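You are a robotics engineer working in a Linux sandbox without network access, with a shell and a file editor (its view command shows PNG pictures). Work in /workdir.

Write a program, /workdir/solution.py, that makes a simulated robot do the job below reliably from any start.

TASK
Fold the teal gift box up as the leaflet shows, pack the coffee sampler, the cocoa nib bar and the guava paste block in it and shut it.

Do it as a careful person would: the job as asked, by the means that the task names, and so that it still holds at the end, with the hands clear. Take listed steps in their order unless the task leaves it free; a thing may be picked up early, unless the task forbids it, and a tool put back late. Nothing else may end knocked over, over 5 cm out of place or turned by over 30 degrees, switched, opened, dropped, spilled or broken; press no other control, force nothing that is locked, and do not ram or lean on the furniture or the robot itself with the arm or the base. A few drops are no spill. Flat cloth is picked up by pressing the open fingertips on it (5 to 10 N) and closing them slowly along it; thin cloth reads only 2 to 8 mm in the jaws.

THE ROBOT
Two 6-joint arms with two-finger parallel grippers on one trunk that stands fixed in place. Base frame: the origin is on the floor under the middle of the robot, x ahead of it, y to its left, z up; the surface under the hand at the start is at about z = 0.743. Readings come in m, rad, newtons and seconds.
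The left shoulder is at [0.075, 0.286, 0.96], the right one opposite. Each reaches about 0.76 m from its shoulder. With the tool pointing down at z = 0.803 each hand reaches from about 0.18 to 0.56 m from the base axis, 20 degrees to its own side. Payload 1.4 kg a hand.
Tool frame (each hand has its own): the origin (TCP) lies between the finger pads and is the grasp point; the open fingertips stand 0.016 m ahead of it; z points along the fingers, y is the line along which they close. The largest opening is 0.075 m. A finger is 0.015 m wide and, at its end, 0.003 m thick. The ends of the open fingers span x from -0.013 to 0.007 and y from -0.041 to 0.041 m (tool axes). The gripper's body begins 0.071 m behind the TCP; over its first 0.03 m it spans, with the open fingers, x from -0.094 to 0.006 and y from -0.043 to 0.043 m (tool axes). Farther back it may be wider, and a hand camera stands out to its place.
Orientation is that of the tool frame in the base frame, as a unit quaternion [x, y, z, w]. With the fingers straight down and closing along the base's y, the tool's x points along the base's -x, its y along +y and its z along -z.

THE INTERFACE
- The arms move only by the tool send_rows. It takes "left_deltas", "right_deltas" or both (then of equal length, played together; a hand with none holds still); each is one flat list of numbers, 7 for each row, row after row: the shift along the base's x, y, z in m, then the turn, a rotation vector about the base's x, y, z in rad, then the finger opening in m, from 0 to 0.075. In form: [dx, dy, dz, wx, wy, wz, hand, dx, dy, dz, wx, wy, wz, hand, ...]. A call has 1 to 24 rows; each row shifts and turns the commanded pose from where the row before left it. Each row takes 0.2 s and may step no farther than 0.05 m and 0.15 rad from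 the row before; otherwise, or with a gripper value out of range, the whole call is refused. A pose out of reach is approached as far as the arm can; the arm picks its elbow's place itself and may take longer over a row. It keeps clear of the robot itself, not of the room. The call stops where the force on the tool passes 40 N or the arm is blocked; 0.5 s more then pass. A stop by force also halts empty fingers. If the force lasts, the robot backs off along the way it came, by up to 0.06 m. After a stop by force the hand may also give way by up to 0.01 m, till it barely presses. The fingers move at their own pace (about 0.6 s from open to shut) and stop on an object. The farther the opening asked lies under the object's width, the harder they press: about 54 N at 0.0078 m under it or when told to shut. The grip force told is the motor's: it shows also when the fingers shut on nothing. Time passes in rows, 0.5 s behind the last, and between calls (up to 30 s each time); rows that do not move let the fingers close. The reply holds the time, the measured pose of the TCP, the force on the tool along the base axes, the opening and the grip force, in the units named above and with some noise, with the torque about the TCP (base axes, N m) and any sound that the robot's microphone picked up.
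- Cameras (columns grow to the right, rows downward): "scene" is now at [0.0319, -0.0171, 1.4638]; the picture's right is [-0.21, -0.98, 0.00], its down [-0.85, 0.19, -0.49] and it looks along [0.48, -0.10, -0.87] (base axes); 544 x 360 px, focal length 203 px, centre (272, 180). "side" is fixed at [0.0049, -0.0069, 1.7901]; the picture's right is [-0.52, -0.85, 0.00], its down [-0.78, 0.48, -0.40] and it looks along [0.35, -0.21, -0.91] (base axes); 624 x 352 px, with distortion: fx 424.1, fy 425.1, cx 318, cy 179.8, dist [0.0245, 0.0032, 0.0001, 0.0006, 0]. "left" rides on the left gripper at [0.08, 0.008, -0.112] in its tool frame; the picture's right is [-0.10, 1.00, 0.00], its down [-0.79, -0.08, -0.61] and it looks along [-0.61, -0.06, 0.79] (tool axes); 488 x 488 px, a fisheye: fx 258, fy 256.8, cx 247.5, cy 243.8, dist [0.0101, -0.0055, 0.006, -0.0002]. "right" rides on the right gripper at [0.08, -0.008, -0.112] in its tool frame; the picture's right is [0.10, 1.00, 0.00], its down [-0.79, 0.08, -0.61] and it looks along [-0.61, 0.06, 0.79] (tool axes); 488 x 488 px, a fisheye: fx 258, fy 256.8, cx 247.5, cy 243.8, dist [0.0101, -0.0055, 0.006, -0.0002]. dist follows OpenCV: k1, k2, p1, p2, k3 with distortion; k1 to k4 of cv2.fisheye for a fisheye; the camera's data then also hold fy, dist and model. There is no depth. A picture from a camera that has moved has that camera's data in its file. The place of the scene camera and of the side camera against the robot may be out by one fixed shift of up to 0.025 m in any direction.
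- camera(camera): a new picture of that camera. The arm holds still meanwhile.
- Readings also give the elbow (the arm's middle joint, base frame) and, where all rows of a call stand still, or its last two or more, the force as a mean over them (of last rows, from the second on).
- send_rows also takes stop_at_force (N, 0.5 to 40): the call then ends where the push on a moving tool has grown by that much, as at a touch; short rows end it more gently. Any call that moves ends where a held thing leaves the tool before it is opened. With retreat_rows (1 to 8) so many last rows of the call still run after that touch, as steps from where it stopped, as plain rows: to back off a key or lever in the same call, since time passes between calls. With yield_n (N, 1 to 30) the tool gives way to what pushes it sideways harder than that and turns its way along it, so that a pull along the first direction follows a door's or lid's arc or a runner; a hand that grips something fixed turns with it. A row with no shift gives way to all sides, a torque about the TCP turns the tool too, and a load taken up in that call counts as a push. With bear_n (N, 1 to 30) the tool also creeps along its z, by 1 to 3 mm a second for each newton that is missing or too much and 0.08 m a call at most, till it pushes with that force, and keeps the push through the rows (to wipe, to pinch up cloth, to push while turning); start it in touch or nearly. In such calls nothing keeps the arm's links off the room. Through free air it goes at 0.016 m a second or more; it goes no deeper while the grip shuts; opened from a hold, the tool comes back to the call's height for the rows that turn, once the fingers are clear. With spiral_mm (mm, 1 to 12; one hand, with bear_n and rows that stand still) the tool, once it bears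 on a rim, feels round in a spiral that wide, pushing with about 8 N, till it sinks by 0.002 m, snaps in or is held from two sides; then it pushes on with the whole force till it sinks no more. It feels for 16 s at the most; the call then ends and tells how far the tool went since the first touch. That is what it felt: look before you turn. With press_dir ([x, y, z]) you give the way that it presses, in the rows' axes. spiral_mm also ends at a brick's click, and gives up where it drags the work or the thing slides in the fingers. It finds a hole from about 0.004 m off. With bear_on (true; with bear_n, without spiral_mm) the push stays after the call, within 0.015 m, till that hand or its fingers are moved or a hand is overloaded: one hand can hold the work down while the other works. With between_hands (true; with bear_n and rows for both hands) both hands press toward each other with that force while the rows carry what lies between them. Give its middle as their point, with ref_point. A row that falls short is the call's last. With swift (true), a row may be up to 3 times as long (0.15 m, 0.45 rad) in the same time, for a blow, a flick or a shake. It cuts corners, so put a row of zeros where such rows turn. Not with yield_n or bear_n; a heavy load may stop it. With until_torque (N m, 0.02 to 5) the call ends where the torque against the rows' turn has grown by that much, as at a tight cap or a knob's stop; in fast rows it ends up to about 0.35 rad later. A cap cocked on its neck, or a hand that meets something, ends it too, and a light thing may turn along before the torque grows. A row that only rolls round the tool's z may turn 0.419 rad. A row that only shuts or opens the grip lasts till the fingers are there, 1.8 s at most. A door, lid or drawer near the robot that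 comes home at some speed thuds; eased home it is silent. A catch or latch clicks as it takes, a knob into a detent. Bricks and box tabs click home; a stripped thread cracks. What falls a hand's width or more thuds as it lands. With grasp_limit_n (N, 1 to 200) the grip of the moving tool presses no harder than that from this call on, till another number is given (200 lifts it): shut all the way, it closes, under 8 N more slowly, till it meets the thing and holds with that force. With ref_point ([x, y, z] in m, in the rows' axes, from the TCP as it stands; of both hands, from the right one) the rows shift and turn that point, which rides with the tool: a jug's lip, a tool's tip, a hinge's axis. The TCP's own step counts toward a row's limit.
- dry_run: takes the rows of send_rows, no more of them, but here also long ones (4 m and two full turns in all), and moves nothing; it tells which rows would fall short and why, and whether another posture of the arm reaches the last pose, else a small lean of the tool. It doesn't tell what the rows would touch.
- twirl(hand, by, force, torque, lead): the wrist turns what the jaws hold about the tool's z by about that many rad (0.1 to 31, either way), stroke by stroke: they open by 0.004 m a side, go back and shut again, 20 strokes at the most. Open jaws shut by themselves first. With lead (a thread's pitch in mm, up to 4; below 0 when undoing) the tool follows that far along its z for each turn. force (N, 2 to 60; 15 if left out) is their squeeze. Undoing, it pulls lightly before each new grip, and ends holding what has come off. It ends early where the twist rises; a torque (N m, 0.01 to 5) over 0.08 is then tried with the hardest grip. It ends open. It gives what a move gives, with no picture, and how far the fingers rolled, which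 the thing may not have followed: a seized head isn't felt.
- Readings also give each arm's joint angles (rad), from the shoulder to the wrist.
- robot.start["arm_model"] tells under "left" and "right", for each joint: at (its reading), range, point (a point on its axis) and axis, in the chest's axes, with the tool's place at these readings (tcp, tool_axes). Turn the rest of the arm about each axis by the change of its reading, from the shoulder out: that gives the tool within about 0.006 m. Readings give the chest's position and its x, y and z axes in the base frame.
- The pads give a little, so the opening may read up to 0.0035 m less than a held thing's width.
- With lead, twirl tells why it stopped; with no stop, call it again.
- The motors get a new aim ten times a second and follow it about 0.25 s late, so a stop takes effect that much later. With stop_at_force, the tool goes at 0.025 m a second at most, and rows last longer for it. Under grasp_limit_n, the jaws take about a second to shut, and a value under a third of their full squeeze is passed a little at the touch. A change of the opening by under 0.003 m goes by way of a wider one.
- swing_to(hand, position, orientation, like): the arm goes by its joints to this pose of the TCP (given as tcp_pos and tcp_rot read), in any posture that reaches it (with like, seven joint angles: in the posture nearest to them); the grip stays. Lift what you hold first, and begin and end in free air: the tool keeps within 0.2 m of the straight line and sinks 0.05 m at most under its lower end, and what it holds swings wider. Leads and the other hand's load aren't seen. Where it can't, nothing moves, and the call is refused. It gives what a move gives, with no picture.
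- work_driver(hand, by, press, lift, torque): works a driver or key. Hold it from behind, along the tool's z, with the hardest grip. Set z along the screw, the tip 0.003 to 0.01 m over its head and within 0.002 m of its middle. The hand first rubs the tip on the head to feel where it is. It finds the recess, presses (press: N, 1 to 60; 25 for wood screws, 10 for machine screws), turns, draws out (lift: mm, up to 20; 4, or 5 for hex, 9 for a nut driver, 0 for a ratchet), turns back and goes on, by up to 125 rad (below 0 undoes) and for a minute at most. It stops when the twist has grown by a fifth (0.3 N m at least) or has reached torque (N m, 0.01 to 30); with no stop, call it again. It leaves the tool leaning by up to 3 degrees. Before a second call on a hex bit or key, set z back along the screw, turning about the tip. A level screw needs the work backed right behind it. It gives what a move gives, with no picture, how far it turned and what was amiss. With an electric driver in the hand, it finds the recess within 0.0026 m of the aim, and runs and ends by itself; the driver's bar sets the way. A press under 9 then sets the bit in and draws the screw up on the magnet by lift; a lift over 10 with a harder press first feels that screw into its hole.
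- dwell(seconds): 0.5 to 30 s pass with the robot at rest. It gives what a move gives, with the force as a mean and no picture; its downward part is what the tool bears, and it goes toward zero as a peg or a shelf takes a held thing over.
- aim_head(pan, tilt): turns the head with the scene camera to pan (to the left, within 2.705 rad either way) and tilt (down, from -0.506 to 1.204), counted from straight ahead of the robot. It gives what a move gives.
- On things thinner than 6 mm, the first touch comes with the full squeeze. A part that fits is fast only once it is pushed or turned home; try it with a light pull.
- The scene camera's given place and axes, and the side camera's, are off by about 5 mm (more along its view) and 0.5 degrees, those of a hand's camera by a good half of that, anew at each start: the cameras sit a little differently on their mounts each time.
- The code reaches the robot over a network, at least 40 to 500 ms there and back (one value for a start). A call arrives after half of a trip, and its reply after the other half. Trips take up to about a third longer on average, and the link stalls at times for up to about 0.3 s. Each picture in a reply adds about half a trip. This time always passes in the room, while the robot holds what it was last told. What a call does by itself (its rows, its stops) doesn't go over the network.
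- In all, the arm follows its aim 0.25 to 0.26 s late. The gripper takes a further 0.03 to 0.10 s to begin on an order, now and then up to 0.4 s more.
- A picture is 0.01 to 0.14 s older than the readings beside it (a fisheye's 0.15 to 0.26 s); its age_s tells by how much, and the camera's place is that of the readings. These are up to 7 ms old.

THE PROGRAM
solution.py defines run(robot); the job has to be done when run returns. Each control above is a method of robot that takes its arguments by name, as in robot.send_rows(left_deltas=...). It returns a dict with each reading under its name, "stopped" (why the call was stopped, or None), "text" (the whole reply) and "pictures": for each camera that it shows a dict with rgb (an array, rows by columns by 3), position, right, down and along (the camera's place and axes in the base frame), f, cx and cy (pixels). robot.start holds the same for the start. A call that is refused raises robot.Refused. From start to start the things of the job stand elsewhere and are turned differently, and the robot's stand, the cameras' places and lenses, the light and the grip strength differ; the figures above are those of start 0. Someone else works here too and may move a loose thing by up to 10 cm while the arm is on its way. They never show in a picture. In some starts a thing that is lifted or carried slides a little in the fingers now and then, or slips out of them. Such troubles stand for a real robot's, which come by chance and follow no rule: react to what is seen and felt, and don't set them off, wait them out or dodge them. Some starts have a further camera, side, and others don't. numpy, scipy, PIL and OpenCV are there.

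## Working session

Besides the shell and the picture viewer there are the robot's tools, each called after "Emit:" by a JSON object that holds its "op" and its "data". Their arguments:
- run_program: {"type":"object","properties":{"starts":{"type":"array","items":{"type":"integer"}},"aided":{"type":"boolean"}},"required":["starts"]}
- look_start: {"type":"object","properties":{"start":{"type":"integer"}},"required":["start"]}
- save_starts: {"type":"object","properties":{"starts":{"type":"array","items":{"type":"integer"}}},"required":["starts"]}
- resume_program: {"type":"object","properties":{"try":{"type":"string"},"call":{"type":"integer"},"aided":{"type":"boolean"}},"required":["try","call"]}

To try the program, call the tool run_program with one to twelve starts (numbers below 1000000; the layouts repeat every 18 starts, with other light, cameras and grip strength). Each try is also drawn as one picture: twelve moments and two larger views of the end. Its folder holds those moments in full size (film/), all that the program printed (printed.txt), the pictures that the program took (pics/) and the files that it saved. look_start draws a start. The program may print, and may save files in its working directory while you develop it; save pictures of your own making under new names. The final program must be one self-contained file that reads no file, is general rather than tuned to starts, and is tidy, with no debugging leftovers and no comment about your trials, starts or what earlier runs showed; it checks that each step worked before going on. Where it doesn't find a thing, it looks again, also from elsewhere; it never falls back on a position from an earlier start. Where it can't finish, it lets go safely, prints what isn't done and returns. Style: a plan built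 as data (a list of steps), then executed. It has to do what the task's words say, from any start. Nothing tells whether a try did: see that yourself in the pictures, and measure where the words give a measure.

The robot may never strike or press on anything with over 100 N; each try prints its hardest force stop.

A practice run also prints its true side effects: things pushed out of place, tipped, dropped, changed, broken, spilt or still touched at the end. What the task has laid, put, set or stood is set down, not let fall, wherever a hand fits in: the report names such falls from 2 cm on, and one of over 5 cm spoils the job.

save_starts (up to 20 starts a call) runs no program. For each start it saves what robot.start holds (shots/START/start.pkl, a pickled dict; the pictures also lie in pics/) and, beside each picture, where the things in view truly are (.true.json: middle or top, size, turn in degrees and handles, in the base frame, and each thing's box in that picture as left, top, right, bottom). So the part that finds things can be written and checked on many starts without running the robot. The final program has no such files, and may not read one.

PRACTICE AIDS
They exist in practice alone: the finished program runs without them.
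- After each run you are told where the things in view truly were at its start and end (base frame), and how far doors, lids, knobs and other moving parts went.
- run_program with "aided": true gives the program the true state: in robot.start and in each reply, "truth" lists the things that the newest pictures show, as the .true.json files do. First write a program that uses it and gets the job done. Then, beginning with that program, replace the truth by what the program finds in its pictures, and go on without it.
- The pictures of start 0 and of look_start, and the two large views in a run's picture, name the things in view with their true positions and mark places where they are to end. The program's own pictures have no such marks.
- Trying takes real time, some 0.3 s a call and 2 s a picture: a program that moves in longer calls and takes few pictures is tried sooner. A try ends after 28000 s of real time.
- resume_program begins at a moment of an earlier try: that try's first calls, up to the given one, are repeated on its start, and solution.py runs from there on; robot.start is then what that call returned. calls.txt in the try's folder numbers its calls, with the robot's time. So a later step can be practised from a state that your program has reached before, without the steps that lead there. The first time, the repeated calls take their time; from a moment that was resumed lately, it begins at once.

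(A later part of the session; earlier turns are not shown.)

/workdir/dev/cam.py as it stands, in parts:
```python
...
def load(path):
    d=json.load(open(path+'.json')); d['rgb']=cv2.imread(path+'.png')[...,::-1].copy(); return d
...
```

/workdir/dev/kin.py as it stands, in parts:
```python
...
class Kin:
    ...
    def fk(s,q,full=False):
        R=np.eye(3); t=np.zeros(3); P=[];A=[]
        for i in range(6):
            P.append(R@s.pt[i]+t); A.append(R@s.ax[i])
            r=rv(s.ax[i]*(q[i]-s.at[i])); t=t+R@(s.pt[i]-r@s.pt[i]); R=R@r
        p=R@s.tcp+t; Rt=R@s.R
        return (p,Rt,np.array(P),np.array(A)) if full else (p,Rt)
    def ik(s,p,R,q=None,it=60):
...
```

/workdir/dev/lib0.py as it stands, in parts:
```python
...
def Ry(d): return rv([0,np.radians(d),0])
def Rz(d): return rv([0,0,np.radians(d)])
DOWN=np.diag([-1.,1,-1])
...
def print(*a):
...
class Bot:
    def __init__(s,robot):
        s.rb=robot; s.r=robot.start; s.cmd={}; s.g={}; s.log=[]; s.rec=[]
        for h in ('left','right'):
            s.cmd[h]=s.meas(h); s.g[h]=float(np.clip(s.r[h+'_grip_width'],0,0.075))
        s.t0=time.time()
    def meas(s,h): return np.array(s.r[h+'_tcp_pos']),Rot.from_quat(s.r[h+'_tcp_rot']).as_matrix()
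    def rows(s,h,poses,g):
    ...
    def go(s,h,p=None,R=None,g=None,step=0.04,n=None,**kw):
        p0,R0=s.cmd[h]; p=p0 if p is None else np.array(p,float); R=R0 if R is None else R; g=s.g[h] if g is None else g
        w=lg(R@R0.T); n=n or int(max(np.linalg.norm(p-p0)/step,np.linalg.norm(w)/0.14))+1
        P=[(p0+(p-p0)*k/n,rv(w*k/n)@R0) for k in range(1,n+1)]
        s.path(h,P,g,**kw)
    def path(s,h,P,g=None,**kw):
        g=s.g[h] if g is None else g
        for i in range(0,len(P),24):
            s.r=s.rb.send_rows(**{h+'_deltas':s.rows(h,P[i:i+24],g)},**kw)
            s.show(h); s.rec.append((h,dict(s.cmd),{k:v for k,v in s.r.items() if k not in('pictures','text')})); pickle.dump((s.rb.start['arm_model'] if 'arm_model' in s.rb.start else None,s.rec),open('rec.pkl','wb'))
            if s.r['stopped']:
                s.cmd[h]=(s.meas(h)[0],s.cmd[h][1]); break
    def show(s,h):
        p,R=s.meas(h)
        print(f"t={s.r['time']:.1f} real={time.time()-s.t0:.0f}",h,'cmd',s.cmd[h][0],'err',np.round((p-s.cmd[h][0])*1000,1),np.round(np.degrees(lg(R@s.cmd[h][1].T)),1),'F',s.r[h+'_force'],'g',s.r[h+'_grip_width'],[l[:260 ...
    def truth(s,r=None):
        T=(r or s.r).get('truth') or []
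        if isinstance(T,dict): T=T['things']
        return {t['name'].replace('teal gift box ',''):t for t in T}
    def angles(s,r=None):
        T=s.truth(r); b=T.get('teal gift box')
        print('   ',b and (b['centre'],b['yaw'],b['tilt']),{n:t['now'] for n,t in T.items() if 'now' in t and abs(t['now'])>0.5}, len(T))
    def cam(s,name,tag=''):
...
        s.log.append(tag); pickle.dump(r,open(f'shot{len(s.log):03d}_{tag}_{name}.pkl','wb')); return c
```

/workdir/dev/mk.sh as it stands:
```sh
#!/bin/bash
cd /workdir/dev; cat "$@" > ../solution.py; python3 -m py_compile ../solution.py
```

Emit:
{"op": "run_program", "data": {"starts": [9], "aided": true}}

```text
start 9: the program ran to its end; ended at 66 s after 33 calls; force stops 0; side effects: giftbox is still touched; picture: runs/006_start9/film.png
truly, at the start (base frame, m): teal gift box middle [0.366, -0.004, 0.744], turned -89.0 degrees; coffee sampler middle [0.4, 0.327, 0.753], turned 143.0 degrees; teal gift box inside top [0.37, -0.004, 0.746], turned -89.0 degrees; cocoa nib bar middle [0.624, 0.332, 0.751], turned 88.0 degrees; guava paste block middle [0.538, -0.268, 0.751], turned -2.0 degrees; teal gift box right front ear middle [0.276, -0.128, 0.744], turned to -0.0 degrees (shut 90.0, open 0.0); teal gift box front wall middle [0.273, -0.006, 0.744], turned to 0.0 degrees (shut 90.0, open 0.0); teal gift box left front ear middle [0.272, 0.117, 0.744], turned to -0.0 degrees (shut 90.0, open 0.0); teal gift box left wall top middle [0.364, 0.163, 0.744], turned to 0.0 degrees (shut 90.0, open 0.0); teal gift box left outer wall middle [0.364, 0.127, 0.744], turned to 0.0 degrees (shut 90.0, open 0.0); teal gift box left inner wall middle [0.363, 0.198, 0.744], turned to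 0.0 degrees (shut 90.0, open 0.0); teal gift box right outer wall middle [0.369, -0.135, 0.744], turned to 0.0 degrees (shut 90.0, open 0.0); teal gift box right wall top middle [0.369, -0.171, 0.744], turned to 0.0 degrees (shut 90.0, open 0.0); teal gift box right inner wall middle [0.37, -0.206, 0.744], turned to 0.0 degrees (shut 90.0, open 0.0); teal gift box left back ear middle [0.457, 0.12, 0.744], turned to 0.0 degrees (shut 90.0, open 0.0); teal gift box right back ear middle [0.461, -0.125, 0.744], turned to 0.0 degrees (shut 90.0, open 0.0)
truly, at the end (base frame, m): teal gift box middle [0.366, -0.004, 0.745], turned -89.0 degrees; coffee sampler middle [0.4, 0.327, 0.753], turned 143.0 degrees; teal gift box inside top [0.37, -0.004, 0.746], turned -89.0 degrees; cocoa nib bar middle [0.624, 0.332, 0.751], turned 88.0 degrees; guava paste block middle [0.538, -0.268, 0.751], turned -2.0 degrees; teal gift box left back ear middle [0.457, 0.12, 0.745], turned to 0.0 degrees (shut 90.0, open 0.0); teal gift box left outer wall middle [0.364, 0.127, 0.745], turned to 0.0 degrees (shut 90.0, open 0.0); teal gift box back wall middle [0.461, -0.002, 0.744], turned to 0.0 degrees (shut 90.0, open 0.0); teal gift box left wall top middle [0.364, 0.163, 0.745], turned to -0.0 degrees (shut 90.0, open 0.0); teal gift box right front ear middle [0.276, -0.128, 0.745], turned to -0.0 degrees (shut 90.0, open 0.0); teal gift box front wall middle [0.273, -0.006, 0.745], turned to -0.0 degrees (shut 90.0, open 0.0); teal gift box left inner wall middle [0.363, 0.198, 0.745], turned to -0.0 degrees (shut 90.0, open 0.0); teal gift box left lid wing middle [0.552, 0.11, 0.744], turned to 0.0 degrees (shut 90.0, open 0.0); teal gift box lid middle [0.553, -0.001,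 0.745], turned to -0.0 degrees (shut 90.0, open 0.0); teal gift box left front ear middle [0.272, 0.117, 0.745], turned to 0.0 degrees (shut 90.0, open 0.0); teal gift box right outer wall middle [0.369, -0.135, 0.745], turned to -0.0 degrees (shut 90.0, open 0.0)
truly, parts that move: teal gift box right front ear turns from 90 (shut) to 0 (open) degrees: -0 at the start, -0 to -0 on the way, -0 at the end; teal gift box front wall turns from 90 (shut) to 0 (open) degrees: 0 at the start, 0 to 0 on the way, -0 at the end; teal gift box left front ear turns from 90 (shut) to 0 (open) degrees: -0 at the start, -0 to -0 on the way, 0 at the end; teal gift box left wall top turns from 90 (shut) to 0 (open) degrees: 0 at the start, 0 to 0 on the way, -0 at the end; teal gift box left outer wall turns from 90 (shut) to 0 (open) degrees: 0 at the start, 0 to 0 on the way, 0 at the end; teal gift box left inner wall turns from 90 (shut) to 0 (open) degrees: 0 at the start, 0 to 0 on the way, -0 at the end; teal gift box right outer wall turns from 90 (shut) to 0 (open) degrees: 0 at the start, 0 to 0 on the way, -0 at the end; teal gift box right wall top turns from 90 (shut) to 0 (open) degrees: 0 at the start, 0 to 0 on the way, -0 at the end
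```

```bash
cd /workdir/dev; d=$(ls -d ../runs/* | tail -1); cut -c1-300 $d/log.txt; python3 v.py - 3 1
```

```text
t=1.5 real=1 left cmd [0.33 0.16 0.95] err [-0.8 -2.7  5.3] [-0.5 -0.3  0.4] F [-0.3, -1.0, 2.9] g 0.0 
t=3.3 real=3 left cmd [0.415 0.07  0.79 ] err [-2.9  3.3  3.4] [-0.2  0.2 -0.1] F [-8.6, 5.4, 1.6] g 0.0 
t=4.8 real=4 left cmd [0.415 0.07  0.748] err [ 2.9 -1.2 13.5] [-0.7 -0.5 -0.1] F [-3.3, 2.3, 4.6] g 0.0 
t=7.8 real=8 right cmd [ 0.2204 -0.063   0.84  ] err [2.1 1.2 6.8] [ 0.7  0.5 -2.4] F [-0.1, -3.2, 2.1] g 0.0 ["right hand out of reach, approached as far as the arm can: row 12 (row 12: the arm would meet the robot's body; short by 0.003 m and 0.035 rad)"]
t=9.2 real=10 right cmd [ 0.2224 -0.063   0.766 ] err [ 0.8  2.2 27.8] [ 0.9  0.4 -2.1] F [-0.3, -0.2, 2.2] g 0.0 ["right hand out of reach, approached as far as the arm can: row 4 (row 4: the arm would meet the robot's body; short by 0.018 m and 0.0 rad)"]
t=10.1 real=14 right cmd [ 0.2224 -0.063   0.755 ] err [ 0.8  2.1 38.8] [ 0.9  0.4 -2.1] F [0.0, 0.3, 1.8] g 0.0 ["right hand out of reach, approached as far as the arm can: row 1 (row 1: the arm would meet the robot's body; short by 0.004 m and 0.0 rad)"]
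t=11.8 real=16 right cmd [ 0.2484 -0.063   0.757 ] err [-1.5 -3.4 34.4] [ 0.1  0.2 -1.9] F [-2.9, -2.3, 1.2] g 0.0 
    ([0.366, -0.004, 0.745], -89.0, 0) {} 16
t=13.5 real=20 right cmd [ 0.2472 -0.063   0.7743] err [-0.5 -4.8 27.4] [-0.5  0.5 -1.9] F [0.2, 1.6, -2.1] g 0.0 
    ([0.366, -0.004, 0.745], -89.0, 0) {} 16
t=14.7 real=22 right cmd [ 0.2496 -0.063   0.7834] err [-1.4 -4.  27.5] [-0.5  0.5 -1.9] F [0.5, 0.7, -3.4] g 0.0 
    ([0.366, -0.004, 0.745], -89.0, 0) {} 16
t=16.0 real=24 right cmd [ 0.2536 -0.063   0.792 ] err [-1.  -2.9 27. ] [-0.5  0.4 -2. ] F [-0.7, 1.4, -2.2] g 0.0 
    ([0.366, -0.004, 0.745], -89.0, 0) {} 16
t=17.2 real=26 right cmd [ 0.259  -0.063   0.7997] err [-0.5 -2.6 27.9] [-0.5  0.4 -2.1] F [-1.4, 0.4, -3.3] g 0.0 
    ([0.366, -0.004, 0.745], -89.0, 0) {} 16
t=18.3 real=27 right cmd [ 0.2656 -0.063   0.8063] err [-0.6 -4.1 27.5] [-0.7  0.4 -2. ] F [-1.4, 0.8, -3.2] g 0.0 
    ([0.366, -0.004, 0.745], -89.0, 0) {} 16
t=20.2 real=31 right cmd [ 0.2154 -0.063   0.79  ] err [ 0.6 -1.6 31.7] [-0.5  1.1 -1.7] F [1.9, 3.2, -0.9] g 0.0 
    ([0.366, -0.004, 0.745], -89.0, 0) {} 16
t=21.5 real=35 right cmd [ 0.2154 -0.063   0.764 ] err [ 1.   0.8 41.9] [ 0.8  0.6 -1.7] F [0.2, 0.4, 2.3] g 0.0 ["right hand out of reach, approached as far as the arm can: row 3 (row 3: the arm would meet the robot's body; short by 0.005 m and 0.0 rad)"]
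    ([0.366, -0.004, 0.745], -89.0, 0) {} 16
t=23.3 real=37 right cmd [ 0.2554 -0.063   0.764 ] err [-1.1 -3.4 40.6] [ 0.1  0.2 -1.9] F [-2.1, -3.6, 1.4] g 0.0 
    ([0.366, -0.004, 0.745], -89.0, 0) {} 16
t=24.6 real=39 right cmd [ 0.2704 -0.063   0.79  ] err [-0.7 -3.6 33.2] [-0.6  0.5 -2.1] F [-2.7, -2.4, -2.2] g 0.0 
    ([0.366, -0.004, 0.745], -89.0, 0) {} 16
t=26.2 real=41 right cmd [ 0.3004 -0.063   0.805 ] err [ 0.2 -0.4 38.6] [ 0.4 -0.2 -2.1] F [-5.1, -5.7, 0.2] g 0.0 
    ([0.366, -0.004, 0.745], -89.0, 0) {} 16
t=28.6 real=45 right cmd [ 0.2304 -0.063   0.79  ] err [-0.4 -2.4 36.3] [-0.4  1.2 -1.7] F [2.5, 4.0, -0.8] g 0.0 
    ([0.366, -0.004, 0.745], -89.0, 0) {} 16
t=31.8 real=49 right cmd [ 0.3254 -0.063   0.805 ] err [-0.3 -1.2 41.4] [ 0.6 -0.3 -2.1] F [-3.3, -4.4, 0.2] g 0.0 
    ([0.366, -0.004, 0.745], -89.0, 0) {} 16
t=34.4 real=53 right cmd [ 0.2504 -0.063   0.8   ] err [ 0.5 -1.7 36.3] [-0.4  1.2 -1.7] F [3.1, 4.4, -1.1] g 0.0 
    ([0.366, -0.004, 0.745], -89.0, 0) {} 16
t=37.1 real=57 right cmd [ 0.3304 -0.063   0.805 ] err [-0.4 -0.8 40.8] [ 0.6 -0.3 -2.1] F [-4.4, -2.5, -0.4] g 0.0 
    ([0.366, -0.004, 0.745], -89.0, 0) {} 16
t=38.3 real=59 right cmd [ 0.3454 -0.063   0.79  ] err [-1.9 -3.2 40.9] [-0.   0.2 -2.1] F [-3.4, -2.3, 0.3] g 0.0 
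    ([0.366, -0.004, 0.745], -89.0, 0) {} 16
t=39.7 real=61 right cmd [ 0.3304 -0.063   0.81  ] err [ 4.8 -1.1 36.2] [ 0.2  0.2 -1.8] F [3.5, 3.4, -0.9] g 0.0 
    ([0.366, -0.004, 0.745], -89.0, 0) {} 16
t=42.5 real=65 right cmd [ 0.2504 -0.063   0.81  ] err [ 1.  -0.7 36.9] [-0.   1.1 -1.7] F [2.3, 4.1, 0.0] g 0.0 
    ([0.366, -0.004, 0.745], -89.0, 0) {} 16
    ([0.366, -0.004, 0.745], -89.0, 0) {} 16
    ([0.366, -0.004, 0.745], -89.0, 0) {} 16
    ([0.366, -0.004, 0.745], -89.0, 0) {} 16
```

View /workdir/pics/a.png

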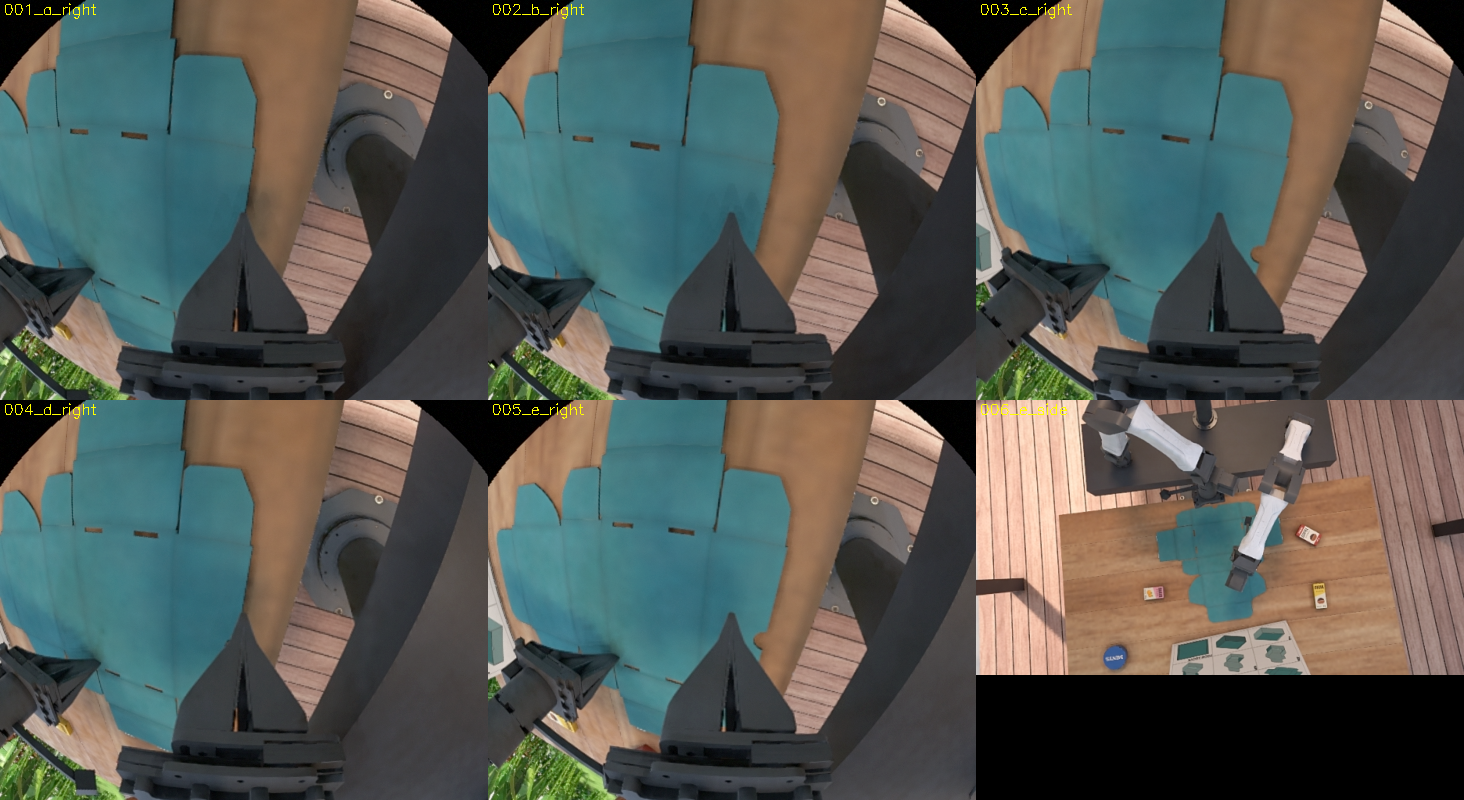

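```bash
cd /workdir/dev; cat > e4.py <<'E'
def tip(p,R,y=0,x=0): return np.array(p)-R@np.array([x,y,0.016])
def run(robot):
    b=Bot(robot)
    t=b.truth()['teal gift box']; B=Rz(t['yaw']); c=np.array(t['centre']); c[2]=0.7445
    W=lambda *p: c+B@np.array(p)
    Rl=Rz(-10)@DOWN
    b.go('left',W(-0.07,0.04,0.2),Rl,0)
    b.go('left',W(-0.07,0.04,0.045))
    b.go('left',W(-0.07,0.04,0.003),step=0.01)
    R=B@Rz(90)@Ry(-15)@Rz(90)@DOWN
    def T(x,z): return tip(W(0.06,-0.0615+x,z),R,0,-0.003)
    b.go('right',T(-0.08,0.08),R,0)
    b.go('right',T(-0.078,0.006),R,step=0.02); b.cam('right','a')
    b.go('right',T(-0.078,-0.006),R,step=0.004)
    b.go('right',T(-0.050,-0.004),R,step=0.005); b.cam('right','b'); b.angles()
    for a in (10,20,30,40,50):
        a=np.radians(a); b.go('right',T(-0.054*np.cos(a),0.054*np.sin(a)+0.005),R,step=0.004); b.angles()
    b.cam('right','c')
    b.go('right',T(-0.085,0.03),R,step=0.01); b.angles(); b.cam('right','d')
    b.go('right',T(-0.085,0.004),R,step=0.01); b.angles()
    for x,z in ((-0.045,0.004),(-0.03,0.03),(0.0,0.045),(-0.07,0.03),(0.025,0.045),(-0.05,0.04),(0.03,0.045),(0.045,0.03),(0.03,0.05),(-0.05,0.05)):
        b.go('right',T(x,z),R,step=0.008); b.angles()
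    b.cam('right','e'); b.cam('side','e')
    for i in range(3):
        b.r=robot.dwell(seconds=[2,5,15][i]); b.angles()
E
./mk.sh lib0.py e4.py
```

```text
(no output)
```

Emit:
{"op": "run_program", "data": {"starts": [6], "aided": true}}

```text
start 6: the program ran to its end; ended at 76 s after 33 calls; force stops 0; side effects: giftbox is still touched; picture: runs/007_start6/film.png
truly, at the start (base frame, m): teal gift box middle [0.444, 0.065, 0.744], turned -103.0 degrees; coffee sampler middle [0.434, 0.482, 0.753], turned 49.0 degrees; teal gift box inside top [0.448, 0.065, 0.746], turned -103.0 degrees; cocoa nib bar middle [0.66, 0.333, 0.751], turned 67.0 degrees; guava paste block middle [0.334, -0.274, 0.751], turned 5.0 degrees; teal gift box left front ear middle [0.38, 0.205, 0.744], turned to -0.0 degrees (shut 90.0, open 0.0); teal gift box right front ear middle [0.327, -0.034, 0.744], turned to -0.0 degrees (shut 90.0, open 0.0); teal gift box front wall middle [0.353, 0.086, 0.744], turned to 0.0 degrees (shut 90.0, open 0.0); teal gift box left outer wall middle [0.473, 0.193, 0.744], turned to 0.0 degrees (shut 90.0, open 0.0); teal gift box right wall top middle [0.408, -0.097, 0.744], turned to 0.0 degrees (shut 90.0, open 0.0); teal gift box right outer wall middle [0.416, -0.062, 0.744], turned to 0.0 degrees (shut 90.0, open 0.0); teal gift box left wall top middle [0.48, 0.228, 0.744], turned to 0.0 degrees (shut 90.0, open 0.0); teal gift box right inner wall middle [0.4, -0.132, 0.744], turned to 0.0 degrees (shut 90.0, open 0.0); teal gift box left inner wall middle [0.488, 0.263, 0.744], turned to 0.0 degrees (shut 90.0, open 0.0); teal gift box left back ear middle [0.561, 0.165, 0.744], turned to 0.0 degrees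 (shut 90.0, open 0.0); teal gift box right back ear middle [0.508, -0.074, 0.744], turned to 0.0 degrees (shut 90.0, open 0.0)
truly, at the end (base frame, m): teal gift box middle [0.446, 0.065, 0.744], turned -101.0 degrees; coffee sampler middle [0.434, 0.482, 0.753], turned 49.0 degrees; teal gift box inside top [0.45, 0.064, 0.746], turned -101.0 degrees; cocoa nib bar middle [0.66, 0.333, 0.751], turned 67.0 degrees; guava paste block middle [0.334, -0.274, 0.751], turned 5.0 degrees; teal gift box left outer wall middle [0.472, 0.194, 0.744], turned to 0.0 degrees (shut 90.0, open 0.0); teal gift box right front ear middle [0.331, -0.037, 0.745], turned to -0.0 degrees (shut 90.0, open 0.0); teal gift box left wall top middle [0.479, 0.229, 0.745], turned to -0.0 degrees (shut 90.0, open 0.0); teal gift box front wall middle [0.354, 0.084, 0.744], turned to 0.0 degrees (shut 90.0, open 0.0); teal gift box left front ear middle [0.38, 0.203, 0.745], turned to 0.0 degrees (shut 90.0, open 0.0); teal gift box left back ear middle [0.561, 0.167, 0.745], turned to 0.0 degrees (shut 90.0, open 0.0); teal gift box left inner wall middle [0.486, 0.263, 0.745], turned to -0.0 degrees (shut 90.0, open 0.0); teal gift box back wall middle [0.539, 0.047, 0.744], turned to 0.0 degrees (shut 90.0, open 0.0); teal gift box right outer wall middle [0.421, -0.063, 0.745], turned to -0.0 degrees (shut 90.0, open 0.0); teal gift box right wall top middle [0.414, -0.098, 0.745], turned to -0.0 degrees (shut 90.0, open 0.0); teal gift box right inner wall middle [0.407, -0.133, 0.745], turned to -0.0 degrees (shut 90.0, open 0.0)
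truly, parts that move: teal gift box left front ear turns from 90 (shut) to 0 (open) degrees: -0 at the start, -0 to -0 on the way, 0 at the end; teal gift box right front ear turns from 90 (shut) to 0 (open) degrees: -0 at the start, -0 to -0 on the way, -0 at the end; teal gift box front wall turns from 90 (shut) to 0 (open) degrees: 0 at the start, 0 to 0 on the way, 0 at the end; teal gift box left outer wall turns from 90 (shut) to 0 (open) degrees: 0 at the start, 0 to 0 on the way, 0 at the end; teal gift box right wall top turns from 90 (shut) to 0 (open) degrees: 0 at the start, 0 to 0 on the way, -0 at the end; teal gift box right outer wall turns from 90 (shut) to 0 (open) degrees: 0 at the start, 0 to 0 on the way, -0 at the end; teal gift box left wall top turns from 90 (shut) to 0 (open) degrees: 0 at the start, 0 to 0 on the way, -0 at the end; teal gift box right inner wall turns from 90 (shut) to 0 (open) degrees: 0 at the start, 0 to 0 on the way, -0 at the end
```

```bash
cd /workdir/dev; d=$(ls -d ../runs/* | tail -1); cut -c1-300 $d/log.txt; python3 v.py - 3 1
```

```text
t=1.5 real=1 left cmd [0.4987 0.1242 0.9445] err [-46.3  27.3   5.5] [-0.  -0.3  3.3] F [-13.8, 5.8, -5.9] g 0.0 ['left hand out of reach, approached as far as the arm can: row 4 (row 4: joint 4 at its end (1 is at the shoulder); short by 0.015 m and 0.017 rad)']
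t=3.2 real=3 left cmd [0.4987 0.1242 0.7895] err [-44.   25.2   8.5] [-0.3 -0.8  3.3] F [1.2, 0.4, 1.9] g 0.0 
t=5.0 real=4 left cmd [0.4987 0.1242 0.7475] err [-43.4  24.4  14.3] [-0.3 -1.   3.2] F [-1.0, 0.9, 4.1] g 0.0 
t=7.9 real=9 right cmd [0.2879 0.0364 0.84  ] err [0.2 1.7 6.2] [ 1.3  0.2 -0.8] F [-1.9, -3.4, 1.8] g 0.0 
t=9.6 real=12 right cmd [0.2899 0.0359 0.766 ] err [-0.2  4.5  6.7] [ 1.3  0.1 -0.3] F [3.3, 3.8, 1.2] g 0.0 
t=11.8 real=17 right cmd [0.2899 0.0359 0.754 ] err [-0.2  3.8  8.3] [ 1.3  0.1 -0.3] F [-1.7, -1.3, 3.7] g 0.0 
t=13.8 real=22 right cmd [0.3172 0.0296 0.756 ] err [-16.6   5.9   6.1] [1.  2.1 0.6] F [-7.3, -4.0, 3.4] g 0.0 
    ([0.445, 0.065, 0.744], -102.0, 0) {} 16
t=16.2 real=27 right cmd [0.3141 0.0303 0.7743] err [-13.   -0.6  -9.9] [-0.3  2.2  0.2] F [-3.1, -0.8, -3.5] g 0.0 
    ([0.446, 0.065, 0.744], -101.0, 0) {} 16
t=17.6 real=29 right cmd [0.3164 0.0298 0.7834] err [-7.1 -2.5 -9.9] [-0.6  1.2 -0.1] F [-3.0, -6.2, -1.2] g 0.0 
    ([0.446, 0.065, 0.744], -101.0, 0) {} 16
t=19.1 real=32 right cmd [0.3203 0.0289 0.792 ] err [ -7.1  -1.7 -10.7] [-0.6  1.2 -0.1] F [-0.2, 1.5, -3.0] g 0.0 
    ([0.446, 0.065, 0.744], -101.0, 0) {} 16
t=20.6 real=33 right cmd [0.3256 0.0277 0.7997] err [-5.7 -1.5 -9.5] [-0.5  1.  -0.1] F [-1.1, 0.0, -3.1] g 0.0 
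    ([0.446, 0.065, 0.744], -101.0, 0) {} 16
t=22.0 real=35 right cmd [0.332  0.0262 0.8063] err [ -5.8  -1.4 -10. ] [-0.7  1.1 -0.1] F [-2.7, -2.7, -2.0] g 0.0 
    ([0.446, 0.065, 0.744], -101.0, 0) {} 16
t=24.6 real=40 right cmd [0.283  0.0375 0.79  ] err [-0.7 -2.7 -5.3] [-0.6  0.9 -0. ] F [2.6, 5.1, -1.8] g 0.0 
    ([0.446, 0.065, 0.744], -101.0, 0) {} 16
t=26.6 real=44 right cmd [0.283  0.0375 0.764 ] err [0.9 2.6 6.6] [1.1 0.2 0. ] F [-0.3, -1.0, 3.1] g 0.0 
    ([0.446, 0.065, 0.744], -101.0, 0) {} 16
t=28.6 real=47 right cmd [0.322  0.0285 0.764 ] err [-3.   1.2  1.9] [ 0.5 -0.  -0.1] F [-3.4, -5.5, 1.4] g 0.0 
    ([0.446, 0.065, 0.744], -101.0, 0) {} 16
t=30.3 real=50 right cmd [0.3366 0.0251 0.79  ] err [ -5.7  -2.9 -11.3] [-1.   0.7 -0.1] F [0.6, 0.7, -3.2] g 0.0 
    ([0.446, 0.065, 0.744], -101.0, 0) {} 16
t=32.1 real=53 right cmd [0.3659 0.0184 0.805 ] err [-3.9  0.4 -4.2] [-0.4 -0.  -0.2] F [-3.2, -1.7, -3.1] g 0.0 
    ([0.446, 0.065, 0.744], -101.0, 0) {} 16
t=34.8 real=57 right cmd [0.2977 0.0341 0.79  ] err [-1.8 -3.1 -6. ] [-0.7  0.9 -0.1] F [3.9, 6.0, -2.1] g 0.0 
    ([0.446, 0.065, 0.744], -101.0, 0) {} 16
t=38.2 real=62 right cmd [0.3902 0.0128 0.805 ] err [-1.3  1.6  3.8] [ 0.3 -0.7 -0.2] F [-7.4, -7.2, 0.7] g 0.0 
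    ([0.446, 0.065, 0.744], -101.0, 0) {} 16
t=41.2 real=67 right cmd [0.3172 0.0296 0.8   ] err [-0.6 -1.3 -5.2] [-0.6  0.8 -0. ] F [5.6, 8.2, -1.9] g 0.0 
    ([0.446, 0.065, 0.744], -101.0, 0) {} 16
t=44.2 real=72 right cmd [0.3951 0.0116 0.805 ] err [-1.2  1.6  4.5] [ 0.3 -0.7 -0.2] F [-9.0, -9.6, -0.2] g 0.0 
    ([0.446, 0.065, 0.744], -101.0, 0) {} 16
t=45.7 real=75 right cmd [0.4097 0.0083 0.79  ] err [-3.5  0.9  5.2] [-0.4 -0.4 -0.1] F [-5.4, -4.8, 1.3] g 0.0 
    ([0.446, 0.065, 0.744], -101.0, 0) {} 16
t=47.3 real=77 right cmd [0.3951 0.0116 0.81  ] err [ 2.4  0.4 -6.1] [-0.3 -0.1 -0.1] F [5.3, 5.7, -1.0] g 0.0 
    ([0.446, 0.065, 0.744], -101.0, 0) {} 16
t=50.4 real=82 right cmd [0.3172 0.0296 0.81  ] err [-1.8 -1.1 -4.1] [-0.6  1.  -0. ] F [3.5, 5.6, -0.8] g 0.0 
    ([0.446, 0.065, 0.744], -101.0, 0) {} 16
    ([0.446, 0.065, 0.744], -101.0, 0) {} 16
    ([0.446, 0.065, 0.744], -101.0, 0) {} 16
    ([0.446, 0.065, 0.744], -101.0, 0) {} 16
```

View /workdir/pics/a.png

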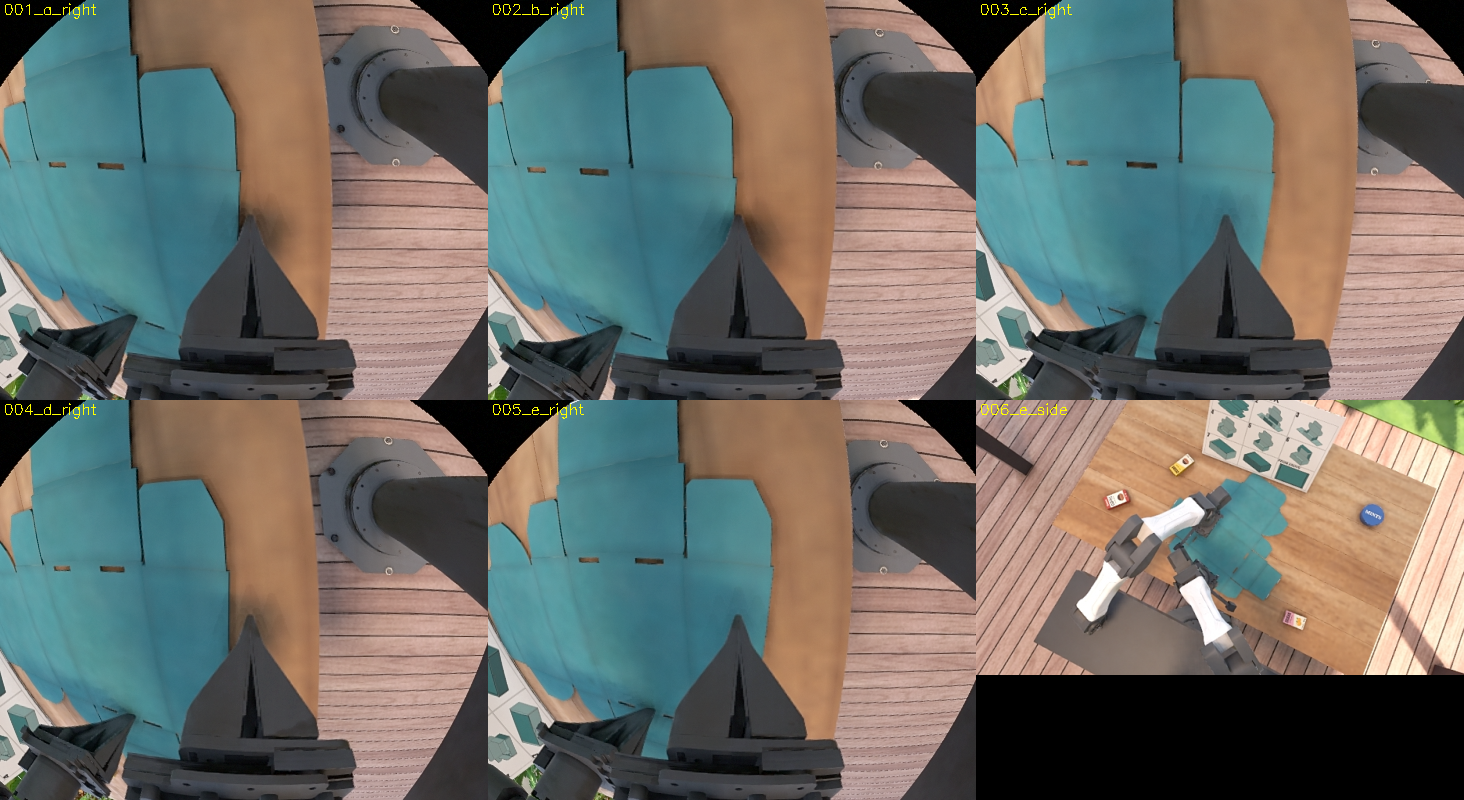

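```bash
cd /workdir/dev; cat > fr.py <<'E'
import pickle,sys,glob,numpy as np
from kin import *
np.set_printoptions(precision=1,suppress=True,linewidth=200)
st=pickle.load(open('../shots/6/start.pkl','rb'))
am,rec=pickle.load(open(glob.glob('../runs/007*')[0]+'/rec.pkl','rb'))
K={h:Kin(st,h) for h in('left','right')}
prev=None
for h,cmd,r in rec:
    if h!='right': continue
    qm=np.array(r[h+'_joint angles'])[[0,1,3,4,5,6]]
    qc,e=K[h].ik(*cmd[h],qm)
    p,R=K[h].fk(qm)
    print('dq',(qc-prev)*1000 if prev is not None else '', 'err',(qm-qc)*1000,'fk',(p-r[h+'_tcp_pos'])*1000)
    prev=qc
E
python3 fr.py; python3 -c "
import os
os.environ['MUJOCO_GL']='egl'
import mujoco; print(mujoco.__version__)
m=mujoco.MjModel.from_xml_string('<mujoco><worldbody><geom size=\"1\"/></worldbody></mujoco>')
r=mujoco.Renderer(m); print('egl ok')" 2>&1 | tail -2; python3 -c "
import os
os.environ['MUJOCO_GL']='osmesa'
import mujoco; print(mujoco.__version__)
m=mujoco.MjModel.from_xml_string('<mujoco><worldbody><geom size=\"1\"/></worldbody></mujoco>')
r=mujoco.Renderer(m); print('osmesa ok')" 2>&1 | tail -2
```

```text
dq  err [ -4.  -16.2  -2.2   4.3 -12.9  11. ] fk [-0.4 -0.2 -0.2]
dq [  -4.4  130.8   88.6 -220.6   -0.3   -4.6] err [  0.4 -18.   -1.8   2.9 -11.6   8.6] fk [-0.4 -0.4 -0. ]
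dq [  0.   25.7   6.8 -32.5   0.   -0. ] err [  0.4 -24.7   1.4   3.4 -11.6   6.6] fk [-0.3  0.4  0.4]
dq [-61.2  17.7 -43.6  10.2  -4.3 -63. ] err [ 26.6 -26.3  14.   21.2 -36.3  20.6] fk [-0.5 -0.3 -0. ]
dq [  6.8 -40.9  -6.1  48.8   0.5   7. ] err [ 12.8  12.5  18.1  -4.6 -31.8  13.6] fk [-0.1 -0.3 -0.3]
dq [ -5.3 -16.2 -11.   25.9  -0.3  -5.3] err [  7.1  14.7  15.1  -9.5 -12.6   9.9] fk [-0.3  0.2  0.3]
dq [ -8.5 -11.4 -16.3  25.5  -0.8  -8.9] err [  6.6  18.2  14.4  -9.  -11.7  10.7] fk [-0.2 -0.8 -0.3]
dq [-11.5  -8.8 -17.9  23.9  -0.8 -11.7] err [  6.1  16.   11.3  -7.8 -10.9   8.5] fk [-0.6 -0.   0. ]
dq [-14.1  -4.2 -21.2  21.9  -1.2 -14.4] err [ 6.2 18.2  9.5 -7.7 -9.7  8.9] fk [-0.2  0.2  0.1]
dq [109.4 -14.3  97.9 -55.7   7.9 112.6] err [ -5.2  13.4  -1.4   5.  -10.6  -4.7] fk [-0.1 -0.4  0.1]
dq [  0.   52.1  21.4 -73.6   0.1  -0.2] err [ -1.2 -19.7   0.2   3.6 -10.7  -0.5] fk [-0.7  0.4  0.4]
dq [-87.6  31.2 -59.6   5.9  -6.3 -90.2] err [  5.4 -11.8  12.8  -6.4  -4.4   8.7] fk [-0.2 -0.1 -0.2]
dq [-31.7 -34.9 -50.8  77.8  -2.7 -32.5] err [  6.   19.1  16.6 -12.2   0.3   8.2] fk [ 0.1 -0.7 -0.1]
dq [-61.2  12.5 -87.9  60.2  -5.9 -62.7] err [ 9.2  4.6  8.5 -6.4  6.3 11.9] fk [0.  0.2 0.5]
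dq [147.1 -50.3 157.5 -70.2  12.8 151.2] err [-2.9 13.9  2.   2.8 -8.5 -1.3] fk [-0.2 -0.3 -0.1]
dq [-195.7   89.4 -229.9   91.7  -18.4 -200.9] err [  7.8 -14.5  12.8  -8.9   7.9   8.6] fk [-0.5  0.3 -0.2]
dq [152.2 -90.1 187.1 -59.3  15.1 156. ] err [-3.3 17.5 -9.2  7.4 -7.2 -2.5] fk [ 0.  -0.2 -0.1]
dq [-161.6   98.7 -203.2   64.5  -16.2 -165.7] err [  6.3 -16.2  13.   -9.1   9.   10.2] fk [ 0.1  0.  -0.2]
dq [-27.8  50.9 -32.8 -24.6  -3.3 -28.4] err [ 10.2 -15.1   6.7   8.5   9.3  10.7] fk [-0.1  0.4  0.4]
dq [ 27.9 -57.9  24.8  39.8   3.4  28.4] err [ -0.7  21.7 -14.1  -3.2   7.9  -0.8] fk [-0.  -0.   0.2]
dq [ 161.6 -108.7  198.2  -49.9   16.2  165.7] err [-1.3 13.4 -8.3 11.6 -8.3 -0.5] fk [ 0.1 -0.2  0.4]
                         ^^^^^^^^^^^^^^^^^^^^^^^^^^^^^^
AttributeError: 'NoneType' object has no attribute 'eglQueryString'
                                        ^^^^^^^^^^^^^^^^
AttributeError: 'NoneType' object has no attribute 'glGetError'
```

```bash
cd /workdir/dev; cat > lib1.py <<'E'
import numpy as np, pickle, time, os
from scipy.spatial.transform import Rotation as Rot
np.set_printoptions(precision=4,suppress=True,linewidth=200)
def rv(w): return Rot.from_rotvec(w).as_matrix()
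def lg(R): return Rot.from_matrix(R).as_rotvec()
def Rx(d): return rv([np.radians(d),0,0])
def Ry(d): return rv([0,np.radians(d),0])
def Rz(d): return rv([0,0,np.radians(d)])
DOWN=np.diag([-1.,1,-1])
RNG=np.array([[-2.58,3.02],[-1.535,2.059],[0.035,3.054],[-1.535,1.535],[0.035,3.106],[-2.059,2.059]])
L1,L2,A2,L3=0.264,np.hypot(0.245,0.06),np.arctan2(0.06,0.245),0.0741
OFF=np.array([0.044,0,0.1663])
def _ry(a): c,s=np.cos(a),np.sin(a); return np.array([[c,0,s],[0,1,0],[-s,0,c]])
def _rz(a): c,s=np.cos(a),np.sin(a); return np.array([[c,-s,0],[s,c,0],[0,0,1]])
def _rx(a): c,s=np.cos(a),np.sin(a); return np.array([[1,0,0],[0,c,-s],[0,s,c]])
T0=np.array([[0,0,1.],[0,1,0],[-1,0,0]])
def fk(h,q,full=False):
    sg=1 if h=='right' else -1; b=np.array([0.06,-0.3*sg,0.96])
    R1=_rz(sg*q[0]); S=b+R1@[0.02,0,0]; R2=R1@_ry(q[1]); E=S+R2@[0,0,L1]
    R3=R2@_ry(q[2]-np.pi/2); J=E+R3@[0.245,0,0.06]; R4=R3@_ry(q[3]); W=J+R4@[L3,0,0]
    R5=R4@_rz(-sg*(q[4]-np.pi/2)); R=R5@_rx(sg*q[5])@T0; p=W+R@OFF
    if full: return p,R,np.array([b,S,E,J,W,W]),np.array([[0,0,sg],R1[:,1],R1[:,1],R1[:,1],-sg*R4[:,2],sg*R5[:,0]])
    return p,R
def ik(h,p,R):
    sg=1 if h=='right' else -1; W=p-R@OFF-[0.06,-0.3*sg,0.96]
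    a=np.arctan2(W[1],W[0]); R1=_rz(a); z=R1.T@R[:,2]
    q5=np.arcsin(np.clip(z[1],-1,1)); ph=np.arctan2(-z[2],z[0]); ph=ph+2*np.pi*(ph<-1.5)
    u=np.hypot(W[0],W[1])-0.02-L3*np.cos(ph); v=W[2]+L3*np.sin(ph)
    c=(u*u+v*v-L1*L1-L2*L2)/(2*L1*L2); e=np.arccos(np.clip(c,-1,1))
    q2=np.arctan2(u,v)-np.arctan2(L2*np.sin(e),L1+L2*np.cos(e)); q3=e+A2
    X=(R1@_ry(ph)@_rz(q5)).T@R@T0.T
    q=np.array([sg*a,q2,q3,ph-q2-q3+np.pi/2,np.pi/2-sg*q5,sg*np.arctan2(X[2,1],X[1,1])])
    return q,min((q-RNG[:,0]).min(),(RNG[:,1]-q).min(),(1-c)*3)
DEAD=np.array([5,17,12,9,9,5])*1e-3
_LOG=None
def print(*a):
    global _LOG
    _LOG=_LOG or open('log.txt','w')
    _LOG.write(' '.join(str(x) for x in a)+'\n'); _LOG.flush()
HANDS=('left','right')
class Bot:
    def __init__(s,robot):
        s.rb=robot; s.r=dict(robot.start); s.cmd={}; s.des={}; s.off={}; s.g={}; s.log=[]; s.rec=[]
        for h in HANDS:
            s.cmd[h]=s.des[h]=s.meas(h); s.off[h]=np.zeros(6); s.g[h]=float(np.clip(s.r[h+'_grip_width'],0,0.075))
        s.t0=time.time()
    def meas(s,h): return np.array(s.r[h+'_tcp_pos']),Rot.from_quat(s.r[h+'_tcp_rot']).as_matrix()
    def rows(s,h,poses,g,comp=1):
        p,R=s.cmd[h]; out=[]; q0=ik(h,*s.des[h])[0]
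        for P in poses:
            q,m=ik(h,*P)
            if m<0.02: raise RuntimeError(f'{h} out of reach {P[0]} {q} {m}')
            s.off[h]=np.clip(s.off[h]+10*(q-q0),-DEAD*comp,DEAD*comp); q0=q
            p1,R1=fk(h,q+s.off[h])
            out+=list(p1-p)+list(lg(R1@R.T))+[g]; p,R=p1,R1
        s.cmd[h]=(p,R); s.des[h]=poses[-1]; s.g[h]=g
        return [float(x) for x in out]
    def line(s,h,p=None,R=None,step=0.03,n=None,frm=None):
        p0,R0=frm or s.des[h]; p=p0 if p is None else np.array(p,float); R=R0 if R is None else R
        w=lg(R@R0.T); n=n or int(max(np.linalg.norm(p-p0)/step,np.linalg.norm(w)/0.09))+1
        return [(p0+(p-p0)*k/n,rv(w*k/n)@R0) for k in range(1,n+1)]
    def go(s,h,p=None,R=None,g=None,step=0.03,n=None,**kw): s.path(h,s.line(h,p,R,step,n),g,**kw)
    def via(s,h,pts,g=None,step=0.03,**kw):
        P=[s.des[h]]
        for p,R in pts: P+=s.line(h,p,R,step,frm=P[-1])
        s.path(h,P[1:],g,**kw)
    def path(s,h,P,g=None,comp=1,**kw):
        g=s.g[h] if g is None else g
        for i in range(0,len(P),24):
            s.r=s.rb.send_rows(**{h+'_deltas':s.rows(h,P[i:i+24],g,comp)},**kw)
            note=s.show(h); s.rec.append((h,dict(s.cmd),dict(s.des),{k:v for k,v in s.r.items() if k not in('pictures','text')})); pickle.dump(s.rec,open('rec.pkl','wb'))
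            if s.r['stopped'] or 'out of reach' in s.r['text']:
                s.cmd[h]=s.des[h]=s.meas(h); break
    def show(s,h):
        p,R=s.meas(h)
        note=[l[:260] for l in s.r['text'].split('\n') if not l.startswith(('time','left_','right_','chest','head','left joints','right joints'))]
        print(f"t={s.r['time']:.0f}",h[0],s.des[h][0].round(3),'err',np.round((p-s.des[h][0])*1000,1),np.round(np.degrees(lg(R@s.des[h][1].T)),1),'F',s.r[h+'_force'],note or '')
    def truth(s,r=None):
        T=(r or s.r).get('truth') or []
        return {t['name'].replace('teal gift box ',''):t for t in T}
    def angles(s,r=None):
        T=s.truth(r); b=T.get('teal gift box')
        print('      ',b and (b['centre'],b['yaw'],b['tilt']),{n:t['now'] for n,t in T.items() if 'now' in t and abs(t['now'])>0.5})
    def cam(s,name,tag=''):
        r=s.rb.camera(camera=name); c=r['pictures'][name]; r={**s.r,**r}; s.r=r
        s.log.append(tag); pickle.dump(r,open(f'shot{len(s.log):03d}_{tag}_{name}.pkl','wb')); return c
def tip(p,R,y=0,x=0): return np.array(p)-R@np.array([x,y,0.016])
E
python3 - <<'E'
import lib1,pickle,numpy as np
from kin import Kin
for s in (0,6,13):
  st=pickle.load(open(f'../shots/{s}/start.pkl','rb'))
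  for h in ('left','right'):
    k=Kin(st,h); q=np.array([.3,.4,1.5,.6,1.1,.7]); p,R=k.fk(q); p2,R2=lib1.fk(h,q); print(h,p-p2,lib1.lg(R@R2.T),lib1.ik(h,p2,R2))
E
cat > e4.py <<'E'
def run(robot):
    b=Bot(robot)
    t=b.truth()['teal gift box']; B=Rz(t['yaw']); c=np.array(t['centre']); c[2]=0.7445
    W=lambda *p: c+B@np.array(p)
    Rl=Rz(-70)@DOWN
    b.go('right',[0.28,-0.15,0.95],Rz(50)@DOWN,0)
    b.go('left',W(-0.01,0.05,0.12),Rl,0)
    b.go('left',W(-0.01,0.05,0.03))
    b.go('left',W(-0.01,0.05,0.008),step=0.01)
    R=B@Rz(90)@Ry(-15)@Rz(90)@DOWN
    def T(x,z): return tip(W(0.03,-0.0615+x,z),R,0,-0.003)
    b.go('right',T(-0.08,0.08),R,0)
    b.go('right',T(-0.078,0.006),R,step=0.02); b.cam('right','a')
    b.go('right',T(-0.078,-0.002),R,step=0.004)
    b.go('right',T(-0.056,-0.002),R,step=0.005); b.cam('right','b'); b.angles()
    for a in (10,20,30,40,50):
        a=np.radians(a); b.go('right',T(-0.056*np.cos(a),0.056*np.sin(a)),R,step=0.004); b.angles()
    b.cam('right','c')
    b.go('right',T(-0.085,0.03),R,step=0.01); b.angles(); b.cam('right','d')
    b.go('right',T(-0.085,0.004),R,step=0.01); b.angles()
    for x,z in ((-0.045,0.004),(-0.03,0.03),(0.0,0.045),(-0.05,0.04),(0.02,0.045),(-0.05,0.04),(0.03,0.045),(0.04,0.035),(0.03,0.05),(-0.05,0.05)):
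        b.go('right',T(x,z),R,step=0.015); b.angles()
    b.cam('right','e'); b.cam('side','e')
    for i in range(2):
        b.r=robot.dwell(seconds=[2,10][i]); b.angles()
E
./mk.sh lib1.py e4.py
```

```text
left [ 0.0001 -0.0001  0.0001] [-0.0001  0.0001 -0.    ] (array([0.3, 0.4, 1.5, 0.6, 1.1, 0.7]), np.float64(0.9349999999999996))
right [ 0.0001 -0.0001  0.0002] [-0.0001 -0.     -0.0001] (array([0.3, 0.4, 1.5, 0.6, 1.1, 0.7]), np.float64(0.9349999999999996))
left [-0.0003 -0.0001  0.0001] [-0.      0.0001  0.    ] (array([0.3, 0.4, 1.5, 0.6, 1.1, 0.7]), np.float64(0.9349999999999996))
right [-0.0003 -0.0002  0.0001] [ 0.     -0.0001 -0.    ] (array([0.3, 0.4, 1.5, 0.6, 1.1, 0.7]), np.float64(0.9349999999999996))
left [-0.      0.0002  0.0002] [ 0.     -0.0001  0.0001] (array([0.3, 0.4, 1.5, 0.6, 1.1, 0.7]), np.float64(0.9349999999999996))
right [0.     0.0001 0.0001] [ 0.  0. -0.] (array([0.3, 0.4, 1.5, 0.6, 1.1, 0.7]), np.float64(0.9349999999999996))
```

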